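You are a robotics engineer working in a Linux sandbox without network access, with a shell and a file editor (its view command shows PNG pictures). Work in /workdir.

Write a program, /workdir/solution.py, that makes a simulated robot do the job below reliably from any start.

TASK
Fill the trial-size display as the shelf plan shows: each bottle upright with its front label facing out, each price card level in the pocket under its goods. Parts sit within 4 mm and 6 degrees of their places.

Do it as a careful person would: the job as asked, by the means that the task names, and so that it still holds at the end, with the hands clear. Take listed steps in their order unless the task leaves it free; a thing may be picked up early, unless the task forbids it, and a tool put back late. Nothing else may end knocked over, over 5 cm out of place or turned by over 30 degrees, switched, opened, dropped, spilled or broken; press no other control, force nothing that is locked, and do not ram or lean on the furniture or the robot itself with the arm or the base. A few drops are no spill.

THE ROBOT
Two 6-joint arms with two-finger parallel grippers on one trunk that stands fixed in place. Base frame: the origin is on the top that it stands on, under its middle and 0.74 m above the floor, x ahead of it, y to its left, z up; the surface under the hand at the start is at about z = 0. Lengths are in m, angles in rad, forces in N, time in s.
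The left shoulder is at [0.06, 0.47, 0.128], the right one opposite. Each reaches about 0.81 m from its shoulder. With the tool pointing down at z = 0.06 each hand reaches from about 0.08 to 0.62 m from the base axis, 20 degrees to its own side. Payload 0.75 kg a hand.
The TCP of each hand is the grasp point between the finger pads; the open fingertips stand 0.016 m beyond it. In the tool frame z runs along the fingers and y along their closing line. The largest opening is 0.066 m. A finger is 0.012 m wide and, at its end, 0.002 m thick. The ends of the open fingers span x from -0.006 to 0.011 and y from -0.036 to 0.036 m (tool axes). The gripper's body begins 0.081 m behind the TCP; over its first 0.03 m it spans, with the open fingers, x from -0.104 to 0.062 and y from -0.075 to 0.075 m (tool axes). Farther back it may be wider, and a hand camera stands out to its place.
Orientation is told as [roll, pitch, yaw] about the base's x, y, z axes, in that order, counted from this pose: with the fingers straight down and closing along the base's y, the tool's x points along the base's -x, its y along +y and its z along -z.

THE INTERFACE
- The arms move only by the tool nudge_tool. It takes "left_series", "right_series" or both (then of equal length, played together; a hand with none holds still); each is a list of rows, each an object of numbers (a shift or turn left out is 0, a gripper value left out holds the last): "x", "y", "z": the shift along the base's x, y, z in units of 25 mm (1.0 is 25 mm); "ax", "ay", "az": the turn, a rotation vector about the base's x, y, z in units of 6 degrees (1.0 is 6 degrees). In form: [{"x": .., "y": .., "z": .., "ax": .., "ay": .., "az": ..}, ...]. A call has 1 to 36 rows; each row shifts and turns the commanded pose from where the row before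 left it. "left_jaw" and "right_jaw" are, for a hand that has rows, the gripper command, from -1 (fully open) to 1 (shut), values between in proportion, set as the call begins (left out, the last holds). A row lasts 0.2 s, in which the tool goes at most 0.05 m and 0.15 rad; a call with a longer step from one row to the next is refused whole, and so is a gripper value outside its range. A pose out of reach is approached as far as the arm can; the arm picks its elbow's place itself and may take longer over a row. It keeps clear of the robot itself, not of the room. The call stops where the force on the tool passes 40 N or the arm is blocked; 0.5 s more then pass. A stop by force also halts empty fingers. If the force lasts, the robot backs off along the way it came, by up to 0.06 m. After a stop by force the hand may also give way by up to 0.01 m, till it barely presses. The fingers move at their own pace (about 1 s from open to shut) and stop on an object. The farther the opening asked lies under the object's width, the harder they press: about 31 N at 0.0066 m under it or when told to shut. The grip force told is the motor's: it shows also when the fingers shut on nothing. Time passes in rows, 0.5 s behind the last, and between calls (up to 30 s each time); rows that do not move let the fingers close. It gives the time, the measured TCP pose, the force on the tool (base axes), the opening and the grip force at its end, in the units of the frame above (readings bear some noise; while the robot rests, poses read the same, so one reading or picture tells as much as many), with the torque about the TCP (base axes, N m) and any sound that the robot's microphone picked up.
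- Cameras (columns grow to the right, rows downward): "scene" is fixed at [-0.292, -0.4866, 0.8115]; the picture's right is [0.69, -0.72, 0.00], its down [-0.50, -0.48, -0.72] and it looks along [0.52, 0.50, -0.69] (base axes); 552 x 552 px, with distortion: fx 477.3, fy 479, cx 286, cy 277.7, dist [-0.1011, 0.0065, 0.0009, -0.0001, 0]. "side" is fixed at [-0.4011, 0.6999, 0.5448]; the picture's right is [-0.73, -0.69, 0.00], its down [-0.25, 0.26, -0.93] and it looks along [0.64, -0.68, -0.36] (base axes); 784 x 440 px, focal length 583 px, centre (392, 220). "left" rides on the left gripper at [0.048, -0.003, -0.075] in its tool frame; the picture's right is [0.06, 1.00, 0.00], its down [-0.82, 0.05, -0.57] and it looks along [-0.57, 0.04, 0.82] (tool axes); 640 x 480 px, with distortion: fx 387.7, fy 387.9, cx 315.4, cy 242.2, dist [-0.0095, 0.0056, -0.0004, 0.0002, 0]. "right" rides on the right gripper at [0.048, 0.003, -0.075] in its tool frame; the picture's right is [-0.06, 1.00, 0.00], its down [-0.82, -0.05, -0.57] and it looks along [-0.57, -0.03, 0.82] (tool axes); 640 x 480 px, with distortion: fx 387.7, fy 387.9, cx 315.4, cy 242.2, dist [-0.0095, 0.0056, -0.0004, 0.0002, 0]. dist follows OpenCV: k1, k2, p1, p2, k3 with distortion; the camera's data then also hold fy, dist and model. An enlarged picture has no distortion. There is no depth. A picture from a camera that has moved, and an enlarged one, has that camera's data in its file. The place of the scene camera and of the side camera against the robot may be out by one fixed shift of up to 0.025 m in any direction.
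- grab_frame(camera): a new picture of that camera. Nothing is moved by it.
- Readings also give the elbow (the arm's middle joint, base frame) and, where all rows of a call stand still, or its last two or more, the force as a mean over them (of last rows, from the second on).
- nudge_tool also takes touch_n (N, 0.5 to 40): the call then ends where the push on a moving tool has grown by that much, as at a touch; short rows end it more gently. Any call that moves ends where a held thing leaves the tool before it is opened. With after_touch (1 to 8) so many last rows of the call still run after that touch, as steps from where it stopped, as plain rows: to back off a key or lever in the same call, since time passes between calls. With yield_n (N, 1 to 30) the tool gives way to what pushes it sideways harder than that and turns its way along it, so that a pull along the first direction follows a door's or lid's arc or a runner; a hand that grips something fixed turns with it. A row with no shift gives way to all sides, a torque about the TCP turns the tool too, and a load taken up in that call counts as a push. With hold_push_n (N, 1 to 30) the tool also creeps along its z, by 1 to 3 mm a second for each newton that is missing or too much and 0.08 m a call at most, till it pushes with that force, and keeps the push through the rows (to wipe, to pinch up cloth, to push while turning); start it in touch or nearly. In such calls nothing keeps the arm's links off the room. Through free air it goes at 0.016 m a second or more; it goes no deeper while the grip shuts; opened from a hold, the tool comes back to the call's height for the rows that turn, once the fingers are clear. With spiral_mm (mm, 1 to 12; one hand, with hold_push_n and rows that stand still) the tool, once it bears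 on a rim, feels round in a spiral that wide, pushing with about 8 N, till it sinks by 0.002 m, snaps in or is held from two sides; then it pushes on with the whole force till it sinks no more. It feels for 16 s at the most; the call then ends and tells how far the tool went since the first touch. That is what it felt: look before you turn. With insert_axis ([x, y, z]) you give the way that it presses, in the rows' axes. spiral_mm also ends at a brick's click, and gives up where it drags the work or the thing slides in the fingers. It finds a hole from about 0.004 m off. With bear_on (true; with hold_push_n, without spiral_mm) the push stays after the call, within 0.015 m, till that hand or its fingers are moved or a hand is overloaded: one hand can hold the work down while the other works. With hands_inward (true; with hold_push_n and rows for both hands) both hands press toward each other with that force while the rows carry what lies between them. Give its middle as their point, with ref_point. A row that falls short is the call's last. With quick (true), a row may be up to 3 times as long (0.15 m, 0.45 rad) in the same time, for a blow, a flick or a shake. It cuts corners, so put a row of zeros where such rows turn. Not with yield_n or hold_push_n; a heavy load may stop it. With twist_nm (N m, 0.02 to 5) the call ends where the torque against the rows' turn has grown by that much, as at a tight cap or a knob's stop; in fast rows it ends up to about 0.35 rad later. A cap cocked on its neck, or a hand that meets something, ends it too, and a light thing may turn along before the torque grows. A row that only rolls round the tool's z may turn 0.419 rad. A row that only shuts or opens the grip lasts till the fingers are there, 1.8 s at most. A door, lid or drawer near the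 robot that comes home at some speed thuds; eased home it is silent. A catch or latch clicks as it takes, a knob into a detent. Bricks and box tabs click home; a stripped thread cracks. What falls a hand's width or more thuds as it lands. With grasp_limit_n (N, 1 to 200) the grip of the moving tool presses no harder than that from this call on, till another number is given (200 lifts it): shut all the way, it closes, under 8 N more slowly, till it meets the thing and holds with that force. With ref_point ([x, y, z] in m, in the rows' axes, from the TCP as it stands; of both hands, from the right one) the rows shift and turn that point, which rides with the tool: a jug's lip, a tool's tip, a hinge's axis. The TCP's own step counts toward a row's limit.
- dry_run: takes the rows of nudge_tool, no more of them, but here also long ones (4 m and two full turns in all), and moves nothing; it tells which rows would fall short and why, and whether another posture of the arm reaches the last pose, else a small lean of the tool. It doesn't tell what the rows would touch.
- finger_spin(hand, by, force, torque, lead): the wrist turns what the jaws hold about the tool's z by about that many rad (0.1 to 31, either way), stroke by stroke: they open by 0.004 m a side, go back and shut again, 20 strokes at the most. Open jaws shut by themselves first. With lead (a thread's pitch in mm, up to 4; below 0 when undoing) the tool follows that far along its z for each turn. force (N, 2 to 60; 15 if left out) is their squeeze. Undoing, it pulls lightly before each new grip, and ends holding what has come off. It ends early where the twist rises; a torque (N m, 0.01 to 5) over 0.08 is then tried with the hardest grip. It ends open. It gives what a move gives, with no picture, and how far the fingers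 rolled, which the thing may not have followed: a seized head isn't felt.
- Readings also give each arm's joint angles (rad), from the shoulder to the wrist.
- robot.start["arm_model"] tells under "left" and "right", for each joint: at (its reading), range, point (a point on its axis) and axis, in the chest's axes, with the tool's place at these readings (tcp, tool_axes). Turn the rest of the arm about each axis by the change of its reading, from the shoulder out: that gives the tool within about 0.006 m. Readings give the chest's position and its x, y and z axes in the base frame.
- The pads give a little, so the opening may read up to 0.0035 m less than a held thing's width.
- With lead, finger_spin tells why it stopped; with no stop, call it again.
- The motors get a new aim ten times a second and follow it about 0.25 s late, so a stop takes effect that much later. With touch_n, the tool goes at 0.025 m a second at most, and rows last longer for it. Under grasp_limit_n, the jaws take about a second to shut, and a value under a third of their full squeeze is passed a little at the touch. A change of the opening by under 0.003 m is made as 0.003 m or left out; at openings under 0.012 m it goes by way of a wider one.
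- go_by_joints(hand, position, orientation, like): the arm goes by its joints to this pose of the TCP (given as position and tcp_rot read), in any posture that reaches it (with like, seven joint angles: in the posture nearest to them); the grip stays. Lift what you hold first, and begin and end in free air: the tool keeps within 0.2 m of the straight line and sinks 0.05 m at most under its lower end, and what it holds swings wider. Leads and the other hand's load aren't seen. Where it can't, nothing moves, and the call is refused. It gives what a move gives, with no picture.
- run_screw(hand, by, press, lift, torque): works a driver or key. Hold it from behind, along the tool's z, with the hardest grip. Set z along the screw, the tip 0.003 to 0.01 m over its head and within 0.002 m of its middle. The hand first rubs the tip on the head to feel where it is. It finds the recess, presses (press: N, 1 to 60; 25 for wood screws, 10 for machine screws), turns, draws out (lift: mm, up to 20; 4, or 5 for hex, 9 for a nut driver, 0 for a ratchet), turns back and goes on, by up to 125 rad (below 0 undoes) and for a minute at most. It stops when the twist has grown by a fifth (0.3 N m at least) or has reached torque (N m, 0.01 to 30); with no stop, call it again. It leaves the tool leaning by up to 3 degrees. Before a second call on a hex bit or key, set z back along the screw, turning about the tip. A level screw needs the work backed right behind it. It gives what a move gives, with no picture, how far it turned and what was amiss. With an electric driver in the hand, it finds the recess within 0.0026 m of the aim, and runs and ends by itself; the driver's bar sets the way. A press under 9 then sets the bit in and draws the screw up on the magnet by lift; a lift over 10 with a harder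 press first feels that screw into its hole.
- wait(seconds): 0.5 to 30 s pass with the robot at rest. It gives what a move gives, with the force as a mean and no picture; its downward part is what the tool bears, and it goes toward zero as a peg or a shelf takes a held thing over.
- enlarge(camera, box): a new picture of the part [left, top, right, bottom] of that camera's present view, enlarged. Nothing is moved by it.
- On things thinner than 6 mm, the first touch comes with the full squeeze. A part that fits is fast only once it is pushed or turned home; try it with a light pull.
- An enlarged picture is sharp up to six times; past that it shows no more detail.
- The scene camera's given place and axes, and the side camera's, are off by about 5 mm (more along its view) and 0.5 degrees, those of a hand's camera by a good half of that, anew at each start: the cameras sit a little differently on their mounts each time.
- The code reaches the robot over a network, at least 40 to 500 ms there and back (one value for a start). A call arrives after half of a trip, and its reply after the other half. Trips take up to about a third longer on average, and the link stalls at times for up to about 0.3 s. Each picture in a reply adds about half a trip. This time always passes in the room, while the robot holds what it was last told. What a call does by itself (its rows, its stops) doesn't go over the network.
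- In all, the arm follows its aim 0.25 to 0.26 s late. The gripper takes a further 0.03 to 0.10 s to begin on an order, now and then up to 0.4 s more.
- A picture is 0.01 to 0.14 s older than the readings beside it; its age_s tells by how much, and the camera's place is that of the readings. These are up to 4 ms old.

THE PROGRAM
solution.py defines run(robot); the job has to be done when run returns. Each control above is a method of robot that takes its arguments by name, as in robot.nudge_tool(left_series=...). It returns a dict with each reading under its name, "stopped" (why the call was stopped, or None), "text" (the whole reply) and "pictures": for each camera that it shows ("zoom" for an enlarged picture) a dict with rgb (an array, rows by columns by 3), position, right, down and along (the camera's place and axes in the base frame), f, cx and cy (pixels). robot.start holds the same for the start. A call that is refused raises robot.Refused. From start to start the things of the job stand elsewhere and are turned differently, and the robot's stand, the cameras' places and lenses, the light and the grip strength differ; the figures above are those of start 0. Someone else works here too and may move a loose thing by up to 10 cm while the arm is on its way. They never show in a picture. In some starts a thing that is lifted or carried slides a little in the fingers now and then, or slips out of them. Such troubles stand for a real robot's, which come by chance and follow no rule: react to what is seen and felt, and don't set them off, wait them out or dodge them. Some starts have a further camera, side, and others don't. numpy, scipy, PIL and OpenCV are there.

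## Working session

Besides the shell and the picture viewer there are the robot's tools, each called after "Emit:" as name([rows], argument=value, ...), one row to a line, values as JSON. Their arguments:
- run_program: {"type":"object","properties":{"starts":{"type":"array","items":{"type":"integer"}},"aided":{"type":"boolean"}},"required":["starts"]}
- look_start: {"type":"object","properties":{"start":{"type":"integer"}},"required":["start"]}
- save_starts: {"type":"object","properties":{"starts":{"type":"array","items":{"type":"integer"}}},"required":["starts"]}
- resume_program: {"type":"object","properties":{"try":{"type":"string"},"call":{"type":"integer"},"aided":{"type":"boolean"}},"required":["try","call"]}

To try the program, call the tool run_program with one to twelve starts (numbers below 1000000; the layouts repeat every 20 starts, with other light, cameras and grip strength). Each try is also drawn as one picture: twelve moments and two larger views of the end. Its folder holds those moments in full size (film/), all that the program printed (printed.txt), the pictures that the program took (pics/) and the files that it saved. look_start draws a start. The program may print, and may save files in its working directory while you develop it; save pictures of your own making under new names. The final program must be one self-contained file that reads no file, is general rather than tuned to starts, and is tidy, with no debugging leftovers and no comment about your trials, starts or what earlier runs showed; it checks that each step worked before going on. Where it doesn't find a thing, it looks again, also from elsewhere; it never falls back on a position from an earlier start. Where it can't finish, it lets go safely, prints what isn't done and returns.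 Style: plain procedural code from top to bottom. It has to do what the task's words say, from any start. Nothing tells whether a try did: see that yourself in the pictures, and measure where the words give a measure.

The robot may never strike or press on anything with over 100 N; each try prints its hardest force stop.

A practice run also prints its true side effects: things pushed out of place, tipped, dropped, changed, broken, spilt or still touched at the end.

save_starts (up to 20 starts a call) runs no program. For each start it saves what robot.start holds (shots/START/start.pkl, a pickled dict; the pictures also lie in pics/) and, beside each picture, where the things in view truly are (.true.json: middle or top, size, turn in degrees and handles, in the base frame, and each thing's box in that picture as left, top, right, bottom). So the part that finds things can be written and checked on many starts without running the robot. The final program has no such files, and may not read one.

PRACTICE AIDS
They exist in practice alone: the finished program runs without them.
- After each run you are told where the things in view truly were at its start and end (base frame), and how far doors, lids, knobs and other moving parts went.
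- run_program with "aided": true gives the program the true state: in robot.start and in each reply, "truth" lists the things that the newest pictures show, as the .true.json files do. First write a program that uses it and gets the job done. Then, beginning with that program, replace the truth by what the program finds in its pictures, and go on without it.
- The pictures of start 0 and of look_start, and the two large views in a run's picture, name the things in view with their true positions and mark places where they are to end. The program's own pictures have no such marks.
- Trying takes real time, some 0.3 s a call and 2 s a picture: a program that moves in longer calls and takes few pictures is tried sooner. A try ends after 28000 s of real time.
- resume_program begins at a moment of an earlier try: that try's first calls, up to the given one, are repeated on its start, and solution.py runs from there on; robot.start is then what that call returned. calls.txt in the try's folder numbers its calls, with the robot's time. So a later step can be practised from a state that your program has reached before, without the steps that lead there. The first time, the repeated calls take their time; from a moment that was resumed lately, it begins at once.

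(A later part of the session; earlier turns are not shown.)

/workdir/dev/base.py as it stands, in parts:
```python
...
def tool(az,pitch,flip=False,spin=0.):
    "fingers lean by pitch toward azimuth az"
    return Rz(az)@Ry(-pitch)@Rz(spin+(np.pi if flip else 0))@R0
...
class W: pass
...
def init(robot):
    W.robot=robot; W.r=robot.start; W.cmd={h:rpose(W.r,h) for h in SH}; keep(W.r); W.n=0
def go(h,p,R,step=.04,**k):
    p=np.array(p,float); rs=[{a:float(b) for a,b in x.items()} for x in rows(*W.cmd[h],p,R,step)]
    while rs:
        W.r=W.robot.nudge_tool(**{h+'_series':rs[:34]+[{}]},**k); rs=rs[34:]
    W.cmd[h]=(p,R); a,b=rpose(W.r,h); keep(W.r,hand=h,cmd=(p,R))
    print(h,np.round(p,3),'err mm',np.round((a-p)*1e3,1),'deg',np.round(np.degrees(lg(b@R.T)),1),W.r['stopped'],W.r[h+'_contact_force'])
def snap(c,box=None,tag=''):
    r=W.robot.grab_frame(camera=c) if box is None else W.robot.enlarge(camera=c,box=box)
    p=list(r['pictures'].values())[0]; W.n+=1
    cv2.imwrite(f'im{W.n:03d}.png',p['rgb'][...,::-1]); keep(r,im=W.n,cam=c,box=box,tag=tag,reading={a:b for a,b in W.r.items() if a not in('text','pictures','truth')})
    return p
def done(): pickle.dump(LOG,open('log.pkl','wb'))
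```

Emit:
run_program(starts=[1], aided=true)

```text
start 1: the program ran to its end; ended at 99 s after 84 calls; force stops 0; side effects: none; picture: runs/004_start1/film.png
truly, at the start (base frame, m): trial floor cleaner bottle middle [0.192, -0.292, 0.073], turned -101.0 degrees; trial floor cleaner bottle middle [0.394, 0.211, 0.073], turned 22.0 degrees; trial floor cleaner price card middle [0.202, -0.066, 0.031], turned -90.0 degrees; trial disinfectant bottle middle [0.108, 0.243, 0.066], turned 17.0 degrees; trial disinfectant bottle middle [0.472, -0.315, 0.066], turned -165.0 degrees; trial disinfectant price card middle [0.202, 0.118, 0.031], turned -90.0 degrees; trial toilet cleaner bottle middle [0.36, -0.278, 0.075], turned -111.0 degrees; trial toilet cleaner bottle middle [0.294, 0.242, 0.075], turned -68.0 degrees; trial toilet cleaner price card middle [0.202, -0.158, 0.031], turned -90.0 degrees; trial bathroom cleaner bottle middle [0.298, -0.293, 0.073], turned 87.0 degrees; trial bathroom cleaner bottle middle [0.551, 0.26, 0.073], turned -99.0 degrees; trial bathroom cleaner price card middle [0.202, 0.026, 0.031], turned -90.0 degrees; lavender tester bottle middle [0.3, -0.455, 0.046], turned -78.0 degrees; sandal tester bottle middle [0.22, -0.455, 0.046], turned -82.0 degrees; lime tester bottle middle [0.38, -0.455, 0.046], turned -110.0 degrees; orange spray cap middle [0.295, -0.53, 0.013], turned -90.0 degrees
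truly, at the end (base frame, m): trial floor cleaner bottle middle [0.192, -0.292, 0.073], turned -101.0 degrees; trial floor cleaner bottle middle [0.394, 0.211, 0.073], turned 22.0 degrees; trial floor cleaner price card middle [0.202, -0.066, 0.031], turned -90.0 degrees; trial disinfectant bottle middle [0.108, 0.243, 0.066], turned 17.0 degrees; trial disinfectant bottle middle [0.472, -0.315, 0.066], turned -165.0 degrees; trial disinfectant price card middle [0.202, 0.118, 0.031], turned -90.0 degrees; trial toilet cleaner bottle middle [0.36, -0.278, 0.075], turned -111.0 degrees; trial toilet cleaner bottle middle [0.294, 0.242, 0.075], turned -68.0 degrees; trial toilet cleaner price card middle [0.202, -0.158, 0.031], turned -90.0 degrees; trial bathroom cleaner bottle middle [0.298, -0.293, 0.073], turned 87.0 degrees; trial bathroom cleaner bottle middle [0.551, 0.26, 0.073], turned -99.0 degrees; trial bathroom cleaner price card middle [0.202, 0.026, 0.031], turned -90.0 degrees; sandal tester bottle middle [0.22, -0.455, 0.046], turned -82.0 degrees; lavender tester bottle middle [0.3, -0.455, 0.046], turned -78.0 degrees; green spray cap middle [0.235, -0.53, 0.013], turned -90.0 degrees; orange spray cap middle [0.295, -0.53, 0.013], turned -90.0 degrees
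.9 -12.9] None [-4.5, 9.4, -3.0]
left [ 0.28 -0.02  0.14] err mm [-48.3   1.8 -11.7] deg [  2.5   0.9 -12.9] None [2.4, -6.7, -1.2]
left [0.28 0.08 0.14] err mm [-46.2   0.1  -9.8] deg [  0.9   5.1 -12. ] None [5.0, -7.6, -0.4]
left [0.3  0.08 0.25] err mm [-49.    2.4  -3.4] deg [  8.1   2.3 -10. ] None [-3.8, 6.5, -4.3]
left [0.22 0.1  0.26] err mm [-49.3   1.9  -2.2] deg [  8.    1.  -10.5] None [-2.5, 7.2, -4.0]
left [0.2 0.4 0.3] err mm [-50.2  -0.3   2.3] deg [  7.2   0.8 -10.6] None [1.8, -2.0, 3.3]
right [ 0.22 -0.27  0.28] err mm [-2.1 -4.2 -2.8] deg [-0.4  0.4 -0.3] None [-4.3, -4.5, -4.0]
right [ 0.22 -0.14  0.26] err mm [-1.7 -3.6 -2.9] deg [-0.5  0.2  0.1] None [-3.0, -6.4, -4.3]
right [ 0.22 -0.14  0.18] err mm [-0.6 -1.5  2.1] deg [ 0.  -0.5  0.1] None [0.8, 1.6, 4.0]
right [ 0.22 -0.04  0.18] err mm [-1.3 -2.  -4.9] deg [-0.6 -0.3  0.2] None [-4.9, -8.9, -3.6]
right [ 0.2  -0.07  0.14] err mm [ -1.   -0.2 -10.1] deg [-1.2 -0.   0.1] None [1.8, 10.0, 1.5]
right [ 0.2  -0.07  0.14] err mm [-1.3 -0.5 -7.4] deg [-1.  -0.3  0.1] None [0.3, 8.1, 0.5]
right [ 0.25 -0.14  0.14] err mm [-1.2 -0.1 -6. ] deg [-0.3  0.2  0.1] None [2.6, 7.5, -0.6]
right [ 0.28 -0.14  0.12] err mm [-3.7 -4.3 -2.6] deg [-0.1  0.8  0.1] None [-4.5, -6.1, -2.7]
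right [ 0.28 -0.14  0.12] err mm [-2.6 -1.9 -5.3] deg [-0.6  1.3  0.4] None [6.0, 7.5, 0.1]
right [ 0.28 -0.02  0.12] err mm [-2.8 -5.  -3.8] deg [-0.2  0.9  0.2] None [-4.7, -8.2, -1.8]
right [ 0.3  -0.02  0.22] err mm [ -0.9  -3.1 -19.3] deg [-1.4  1.4  0.2] None [-1.0, 0.3, -4.4]
right [ 0.3  -0.12  0.22] err mm [-1.6  1.4 -6.2] deg [-0.9  0.1  0.1] None [5.8, 6.5, 3.1]
right [ 0.3  -0.12  0.22] err mm [-1.5 -0.7 -7.4] deg [-1.5  0.2 -0. ] None [3.2, 5.4, 1.6]
right [ 0.32 -0.12  0.22] err mm [-2.5 -3.5 -4.4] deg [-1.7  0.5  0. ] None [-4.5, -5.9, -3.7]
right [ 0.32 -0.02  0.22] err mm [-2.2 -5.1 -6. ] deg [-2.2  0.7  0. ] None [-3.9, -7.0, -3.2]
right [ 0.38 -0.02  0.22] err mm [-38.6  -3.2  -6.3] deg [-1.7  0.6 10.1] None [-4.4, -8.2, -3.8]
right [ 0.28 -0.02  0.14] err mm [-37.6  -4.2  -8.6] deg [-1.9  0.5  9.5] None [3.6, 6.0, 0.5]
right [ 0.28 -0.12  0.14] err mm [-38.9  -1.8  -5.9] deg [-1.1  3.8  9.2] None [4.3, 8.1, -0.5]
right [ 0.3  -0.12  0.25] err mm [-36.9  -2.9  -8.5] deg [-6.6  2.   7.4] None [-0.9, -2.8, -3.5]
right [ 0.22 -0.14  0.26] err mm [-38.   -2.1  -5.5] deg [-6.3  0.9  7.9] None [-3.3, -5.4, -5.0]
right [ 0.2 -0.4  0.3] err mm [-37.6   0.9   2.4] deg [-5.3  0.4  8.1] None [3.0, 2.5, 4.7]
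```

```bash
cd /workdir/runs/004_start1; ls | head -3; head -20 printed.txt | cut -c1-130; cd ../..; cat > dev/sheet.py <<'E'
import cv2,sys,numpy as np
def sheet(files,cols,w,out='/workdir/v/a.png'):
    ims=[]
    for f in files:
        i=cv2.imread(f) if isinstance(f,str) else f
        i=cv2.resize(i,(w,int(w*i.shape[0]/i.shape[1])),interpolation=cv2.INTER_AREA)
        if isinstance(f,str): cv2.putText(i,f.split('/')[-1][:-4],(4,16),0,.55,(0,255,255),1)
        ims.append(i)
    h=max(i.shape[0] for i in ims); ims=[np.pad(i,((0,h-i.shape[0]),(0,0),(0,0))) for i in ims]
    while len(ims)%cols: ims.append(ims[0]*0)
    cv2.imwrite(out,np.vstack([np.hstack(ims[k:k+cols]) for k in range(0,len(ims),cols)]))
if __name__=='__main__': sheet(sys.argv[3:],int(sys.argv[1]),int(sys.argv[2]))
E
python3 dev/sheet.py 5 330 runs/004_start1/im0{01..20}.png
```

```text
calls.txt
film
film.png
left [0.2 0.4 0.3] err mm [0.  0.3 0.2] deg [ 0.2 -0.1 -0.1] None [3.8, -1.8, 4.2]
right [ 0.2 -0.4  0.3] err mm [-1.9  0.   1.6] deg [ 0.1 -0.3  0.1] None [3.5, 2.1, 4.4]
left [0.22 0.23 0.28] err mm [-0.9  2.4 -1.4] deg [0.6 0.  0.2] None [-2.8, 5.0, -3.7]
left [0.22 0.1  0.26] err mm [-0.1  1.5 -2.6] deg [ 0.6 -0.1 -0.3] None [-3.5, 8.4, -4.5]
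left [0.22 0.1  0.18] err mm [-0.3  0.4 -0.8] deg [ 0.5 -0.2 -0.2] None [0.7, -2.5, 3.5]
left [ 0.22 -0.    0.18] err mm [-0.3  4.5 -4.1] deg [ 0.7 -0.2 -0.3] None [-3.1, 11.0, -3.0]
left [0.2  0.03 0.14] err mm [ -1.6   0.2 -10.9] deg [ 1.9  0.1 -0.1] None [2.2, -10.3, 0.4]
left [0.2  0.03 0.14] err mm [ -1.1   0.6 -10.9] deg [ 1.9 -0.2  0. ] None [1.2, -10.6, 0.0]
left [0.25 0.1  0.14] err mm [-0.3 -0.4 -7.9] deg [0.8 0.1 0. ] None [3.9, -7.9, -0.9]
left [0.28 0.1  0.12] err mm [-2.5  2.8 -3. ] deg [ 0.2  0.5 -0. ] None [-1.6, 2.0, -0.1]
left [0.28 0.1  0.12] err mm [-2.6  1.5 -9.1] deg [ 1.1  1.1 -0.1] None [5.8, -6.7, -0.4]
left [ 0.28 -0.02  0.12] err mm [-2.5  6.4 -4.7] deg [0.3 0.5 0. ] None [-4.6, 8.2, -2.2]
left [ 0.3  -0.02  0.22] err mm [ -1.6   1.8 -15.2] deg [ 1.5  0.6 -0. ] None [1.5, -3.0, -1.0]
left [0.3  0.08 0.22] err mm [ -0.6  -0.5 -10.3] deg [ 1.8  0.5 -0.1] None [4.8, -7.8, 2.0]
left [0.3  0.08 0.22] err mm [ -1.1   0.7 -10.2] deg [ 2.2  0.6 -0. ] None [0.4, -0.5, -1.1]
left [0.32 0.08 0.22] err mm [-3.   1.4 -4.3] deg [ 1.4  0.5 -0.4] None [-3.4, 4.8, -2.0]
left [ 0.32 -0.02  0.22] err mm [-4.2  2.2 -6.4] deg [ 2.   0.8 -0. ] None [-4.0, 6.8, -1.7]
left [ 0.38 -0.02  0.22] err mm [-50.8   1.2  -5.7] deg [  1.4   0.9 -12.9] None [-4.5, 9.4, -3.0]
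left [ 0.28 -0.02  0.14] err mm [-48.3   1.8 -11.7] deg [  2.5   0.9 -12.9] None [2.4, -6.7, -1.2]
left [0.28 0.08 0.14] err mm [-46.2   0.1  -9.8] deg [  0.9   5.1 -12. ] None [5.0, -7.6, -0.4]
```

View /workdir/v/a.png

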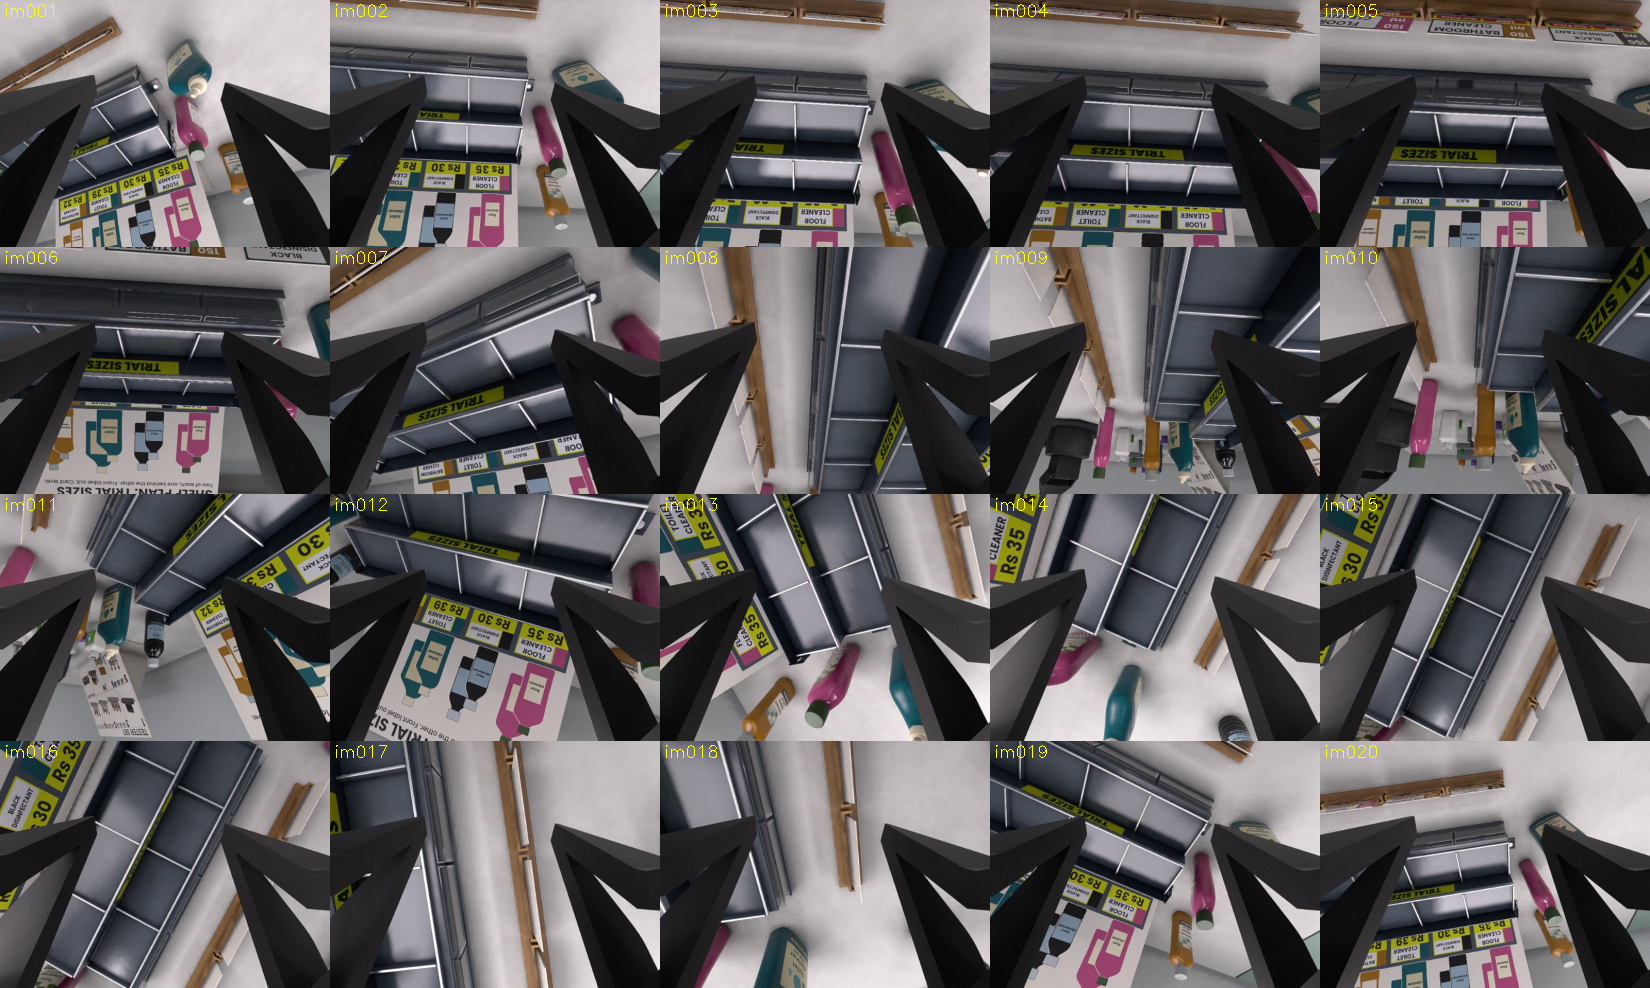

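```bash
cd /workdir; cat > dev/tri.py <<'E'
import json,numpy as np
P='runs/003_start0/pics/'
def ray(n,u,v):
    c=json.load(open(P+f'{n:03d}_zoom.json'))
    d=np.array(c['right'])*(u-c['cx'])/c['f']+np.array(c['down'])*(v-c['cy'])/c['f']+np.array(c['along'])
    return np.array(c['position']),d/np.linalg.norm(d)
def tri(*obs):
    A=0;b=0;R=[ray(*o) for o in obs]
    for p,d in R:
        M=np.eye(3)-np.outer(d,d);A=A+M;b=b+M@p
    x=np.linalg.solve(A,b); return np.round(x*1e3,1),round(1e3*np.linalg.norm(np.cross(x-R[0][0],R[0][1])),1)
print('front rail L',tri((6,65,123),(11,201,286)))
print('side rail rear L',tri((6,181,46),(11,68,203)))
print('div1 rear',tri((6,339,142),(11,297,104)))
print('div1 front',tri((6,231,217),(11,432,171)))
print('div2 rear',tri((6,510,246),(11,500,13)))
print('label BL',tri((6,368,155),(11,330,79)))
print('label TL',tri((5,191,145),(10,232,188)))
print('label TR',tri((5,336,233),(10,407,115)))
print('label BR',tri((5,335,248),(10,408,143)))
print('upper rail L',tri((5,102,82),(10,84,236)))
print('upper rail R',tri((5,452,294),(10,512,58)))
print('upper div1 rear',tri((5,231,93),(10,139,149)))
print('front rail R',tri((7,334,291),(10,589,126)))
print('ear L top',tri((5,151,31),(10,7,172)))
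print('pocket 1/2 top',tri((6,197,256),(11,478,206)))
print('card bath TL (202,65,56)',tri((6,64,341),(11,667,241)))
print('card dis TR (202,79,56)',tri((6,40,322),(11,634,272)))
print('card toil TR (202,-197,56)',tri((7,162,422),(10,698,161)))
print('lip L bottom',tri((6,35,228),(10,196,416)))
E
python3 dev/tri.py; python3 dev/sheet.py 2 800 runs/004_start1/im0{06,07,08,17}.png
```

```text
front rail L (array([293.7, 176.6,  46.9]), np.float64(5.6))
side rail rear L (array([359.1, 174.7,  48.8]), np.float64(6.3))
div1 rear (array([359.3,  85.6,  48.6]), np.float64(6.6))
div1 front (array([296.4,  86. ,  48.6]), np.float64(7.1))
div2 rear (array([359.9,  -3.6,  48.6]), np.float64(6.4))
label BL (array([360.2,  70.5,  51. ]), np.float64(6.0))
label TL (array([359.6,  71.1,  69.9]), np.float64(6.5))
label TR (array([360.4, -78.6,  68.6]), np.float64(6.5))
label BR (array([361.2, -78.7,  49.7]), np.float64(8.1))
upper rail L (array([362. , 176.3,  77.3]), np.float64(6.6))
upper rail R (array([ 361.2, -183.3,   76.9]), np.float64(6.0))
upper div1 rear (array([427.3,  85.9,  78.2]), np.float64(5.9))
front rail R (array([ 293.3, -183.7,   46.7]), np.float64(6.3))
ear L top (array([427.4, 179.5,  95.7]), np.float64(6.1))
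pocket 1/2 top (array([276.5,  85. ,  42.9]), np.float64(6.2))
card bath TL (202,65,56) (array([201.1,  79.7,  56.6]), np.float64(4.6))
card dis TR (202,79,56) (array([201.7,  94.3,  53.9]), np.float64(6.3))
card toil TR (202,-197,56) (array([ 202.1, -178.2,   52.7]), np.float64(7.0))
lip L bottom (array([272.4, 176.2,   1.3]), np.float64(7.0))
```

View /workdir/v/a.png

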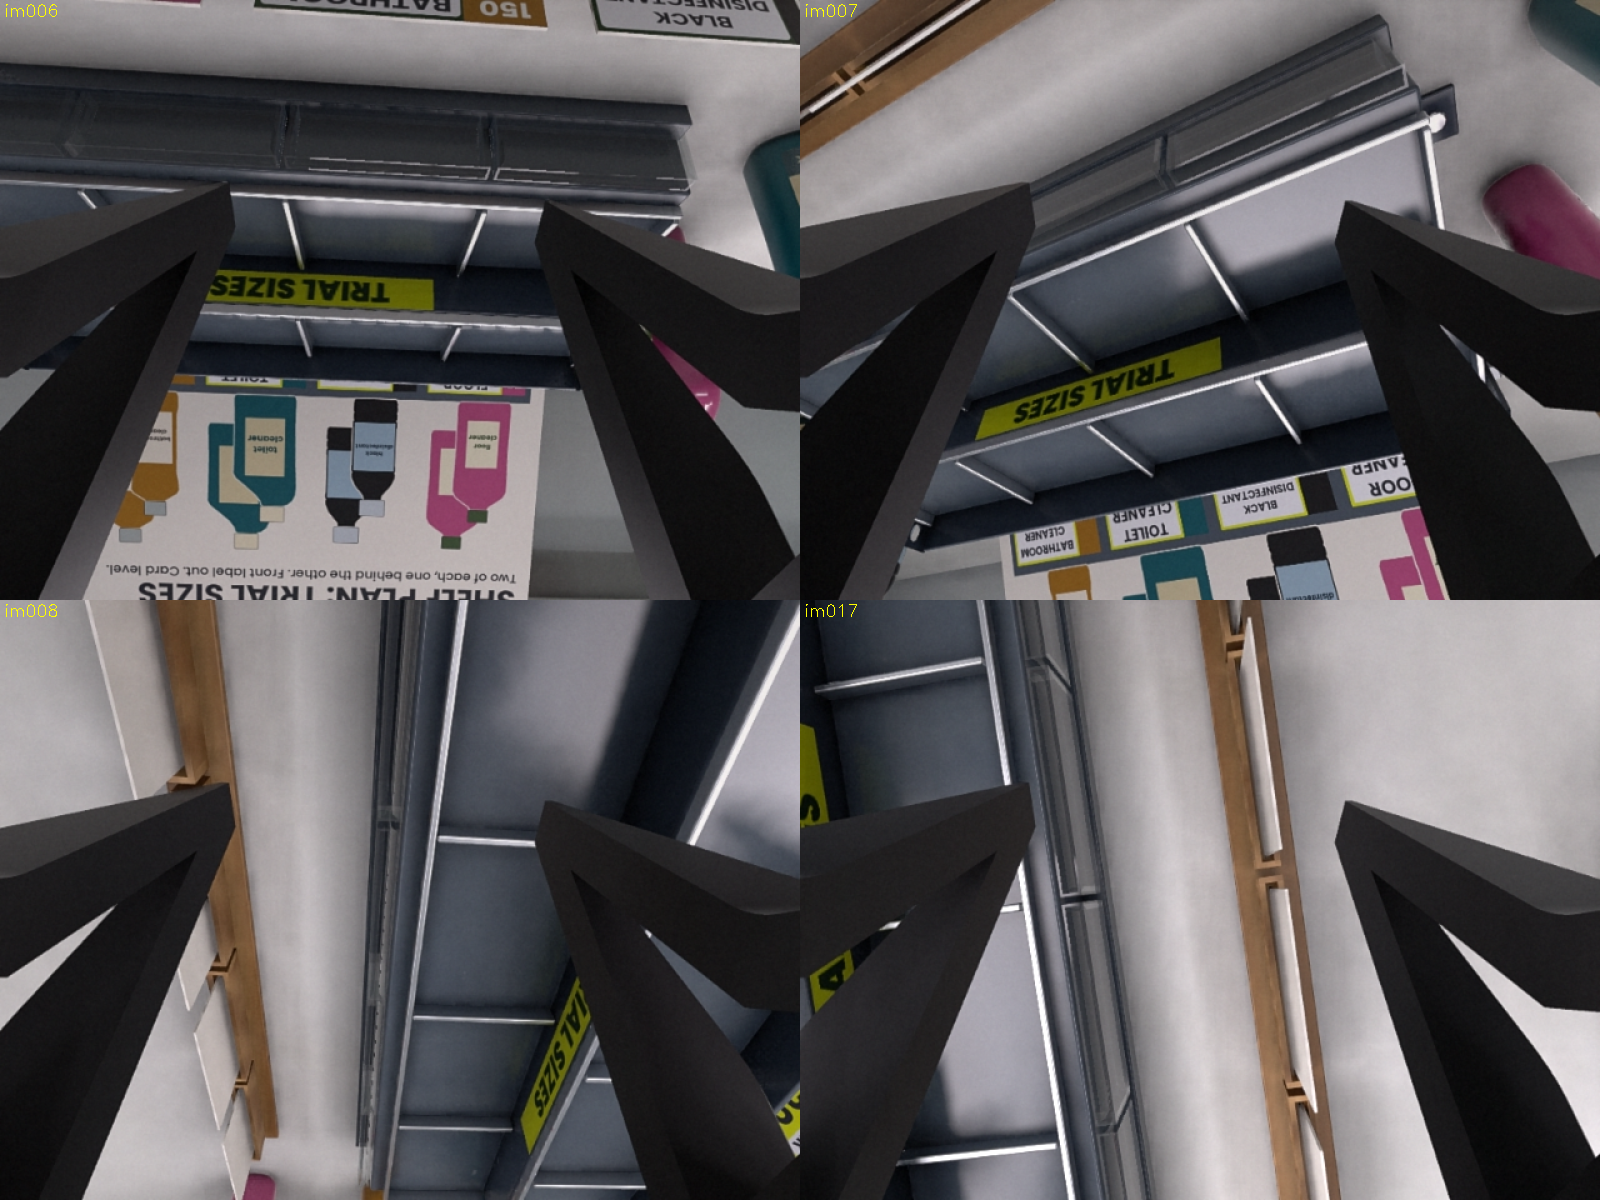

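```bash
cd /workdir; cat dev/base.py > solution.py; cat >> solution.py <<'E'
def zoomat(h,X,k):
    p=W.last; d=np.array(X)-p['position']; z=d@p['along']
    u=p['cx']+p['f']*(d@p['right'])/z; v=p['cy']+p['f']*(d@p['down'])/z
    w,hh=320/k,240/k; u=np.clip(u,w,640-w); v=np.clip(v,hh,480-hh)
    snap(h,[int(u-w),int(v-hh),int(u+w),int(v+hh)])
def run(robot):
    init(robot); D=np.radians
    y0=np.mean([t['centre'][1] for t in robot.start['truth'] if 'card' in t['name']])
    for h,s in (('left',1),('right',-1)): go(h,[.2,s*.40,.30],tool(0,0))
    h='left'
    go(h,[.22,.2,.28],tool(0,0))
    for (x,y,z,az,pi,spin,X) in [(.28,.10,.22,-90,0,0,None),(.28,.10,.09,-90,0,0,(.28,.07,.04)),(.28,.10,.09,-90,25,180,(.28,.09,.04)),(.28,.10,.09,-90,0,180,(.28,.17,.04)),(.24,.14,.09,0,0,0,(.28,.17,.03)),(.24,.09,.09,0,0,0,(.28,.09,.03)),(.22,.09,.09,0,20,0,(.28,.09,.03)),(.2,.1,.09,-90,25,180,(.2,.09,.04)),(.36,.1,.16,-90,0,180,(.40,.18,.07)),(.36,.1,.16,0,0,0,(.42,.1,.07))]:
        go(h,[x,y+y0,z],tool(D(az),D(pi),spin=D(spin)))
        W.last=snap(h)
        if X: zoomat(h,(X[0],X[1]+y0,X[2]),2.5)
    go(h,[.3,.2,.25],tool(0,0))
    r=robot.nudge_tool(left_series=[{'y':-1.9}]*12); print(r['text'])
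    done()
E
```

```text
(no output)
```

Emit:
run_program(starts=[9], aided=true)

```text
start 9: the program ran to its end; ended at 42 s after 34 calls; force stops 0; side effects: none; picture: runs/005_start9/film.png
truly, at the start (base frame, m): trial floor cleaner bottle middle [0.153, -0.223, 0.073], turned 18.0 degrees; trial floor cleaner bottle middle [0.372, 0.355, 0.073], turned 72.0 degrees; trial floor cleaner price card middle [0.202, 0.034, 0.031], turned -90.0 degrees; trial disinfectant bottle middle [0.214, 0.391, 0.066], turned 106.0 degrees; trial disinfectant bottle middle [0.499, -0.22, 0.066], turned -163.0 degrees; trial disinfectant price card middle [0.202, 0.218, 0.031], turned -90.0 degrees; trial toilet cleaner bottle middle [0.367, -0.165, 0.075], turned -86.0 degrees; trial toilet cleaner bottle middle [0.302, 0.413, 0.075], turned 80.0 degrees; trial toilet cleaner price card middle [0.202, -0.058, 0.031], turned -90.0 degrees; trial bathroom cleaner bottle middle [0.306, -0.199, 0.073], turned 114.0 degrees; trial bathroom cleaner bottle middle [0.529, 0.373, 0.073], turned -114.0 degrees; trial bathroom cleaner price card middle [0.202, 0.126, 0.031], turned -90.0 degrees; lavender tester bottle middle [0.3, -0.355, 0.046], turned -78.0 degrees; shelf plan middle [0.56, 0.082, 0.133], turned -97.0 degrees; sandal tester bottle middle [0.22, -0.355, 0.046], turned -82.0 degrees; lime tester bottle middle [0.38, -0.355, 0.046], turned -110.0 degrees
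truly, at the end (base frame, m): trial floor cleaner bottle middle [0.153, -0.223, 0.073], turned 18.0 degrees; trial floor cleaner bottle middle [0.372, 0.355, 0.073], turned 72.0 degrees; trial floor cleaner price card middle [0.202, 0.034, 0.031], turned -90.0 degrees; trial disinfectant bottle middle [0.214, 0.391, 0.066], turned 106.0 degrees; trial disinfectant bottle middle [0.499, -0.22, 0.066], turned -163.0 degrees; trial disinfectant price card middle [0.202, 0.218, 0.031], turned -90.0 degrees; trial toilet cleaner bottle middle [0.367, -0.165, 0.075], turned -86.0 degrees; trial toilet cleaner bottle middle [0.302, 0.413, 0.075], turned 80.0 degrees; trial toilet cleaner price card middle [0.202, -0.058, 0.031], turned -90.0 degrees; trial bathroom cleaner bottle middle [0.306, -0.199, 0.073], turned 114.0 degrees; trial bathroom cleaner bottle middle [0.529, 0.373, 0.073], turned -114.0 degrees; trial bathroom cleaner price card middle [0.202, 0.126, 0.031], turned -90.0 degrees; sandal tester bottle middle [0.22, -0.355, 0.046], turned -82.0 degrees; lavender tester bottle middle [0.3, -0.355, 0.046], turned -78.0 degrees; green spray cap middle [0.235, -0.43, 0.013], turned -90.0 degrees; orange spray cap middle [0.295, -0.43, 0.013], turned -90.0 degrees
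left [0.2 0.4 0.3] err mm [ 2.  -1.8  6.7] deg [-0.5 -0.5 -0.1] None [4.2, -2.0, 3.6]
right [ 0.2 -0.4  0.3] err mm [2.  0.4 3.1] deg [ 0.3 -0.3 -0.3] None [3.8, 1.4, 3.6]
left [0.22 0.2  0.28] err mm [-1.4 -0.6  2.8] deg [ 0.2 -0.  -0.3] None [-2.5, 4.2, -4.1]
left [0.28 0.18 0.22] err mm [-2.6  2.1  4.6] deg [-0.1  1.2  0.1] None [-0.9, 1.3, 0.4]
left [0.28 0.18 0.09] err mm [-1.   1.9  6.1] deg [-0.4  0.9  0.2] None [0.7, -1.5, 3.4]
left [0.28 0.18 0.09] err mm [ 0.1  2.9 -0.1] deg [1.7 0.4 0.5] None [7.2, -4.9, -1.1]
left [0.28 0.18 0.09] err mm [-3.6  5.1  3.4] deg [ 1.3 -0.3  0.1] None [-4.1, 6.2, -1.4]
left [0.24 0.22 0.09] err mm [-0.2  1.5  1.5] deg [ 0.2  0.2 -0.1] None [3.8, -6.0, -0.9]
left [0.24 0.17 0.09] err mm [-2.5  7.6  2.4] deg [-0.1 -0.1  0.2] None [-4.4, 5.2, -1.8]
left [0.22 0.17 0.09] err mm [-1.2  3.5  0.6] deg [ 0.3  0.2 -0.1] None [1.8, -7.5, -0.9]
left [0.2  0.18 0.09] err mm [-1.5  2.4  3. ] deg [ 2.  -0.3 -0.4] None [3.5, -5.9, -0.6]
left [0.36 0.18 0.16] err mm [-4.2  3.   2.2] deg [ 1.3 -0.3  0.1] None [-6.9, 5.2, -3.5]
left [0.36 0.18 0.16] err mm [-2.3  1.4  2.5] deg [ 0.1 -0.2  0.5] None [1.4, -2.6, 1.8]
left [0.3  0.2  0.25] err mm [ 0.   1.4 -4.8] deg [0.6 0.7 0.1] None [0.1, 0.0, -4.8]
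time: 41.9
left_position: [0.2992, 0.016, 0.25]
left_tcp_rot: [0.0, -0.002, -0.002]
left_contact_force: [-2.6, 6.9, -2.2]
left_ft_torque: [-0.14, 0.0, -0.07]
left_finger_gap: 0.066
left_gripper_force: 0.1
left_joint angles: [1.087, 0.784, 0.0, 0.26, -0.002, 2.098, 1.084]
left_elbow: [0.1782, 0.245, 0.2991]
left hand out of reach, approached as far as the arm can: row 4 (row 4: the arm is stretched; short by 0.005 m and 0.0 rad)
right_position: [0.1999, -0.4003, 0.3019]
right_tcp_rot: [0.006, 0.0, -0.005]
right_contact_force: [0.9, 0.5, -0.2]
right_ft_torque: [-0.04, -0.03, -0.04]
right_finger_gap: 0.066
right_gripper_force: 0.1
right_joint angles: [0.457, -0.628, 0.0, 1.873, 0.005, 1.895, 0.463]
right_elbow: [-0.0549, -0.5271, 0.406]
left joints allow a turn about the tool's z of: [4.014, -1.92]
chest position: [0.0001, 0.0001, 0.128]
chest axes: [[1.0, 0.0, 0.0], [0.0, 1.0, 0.0], [0.0, 0.0, 1.0]]
```

```bash
cd /workdir; python3 dev/sheet.py 3 560 runs/005_start9/im0{03,05,07,09,11,13,15,17,19}.png
```

```text
(no output)
```

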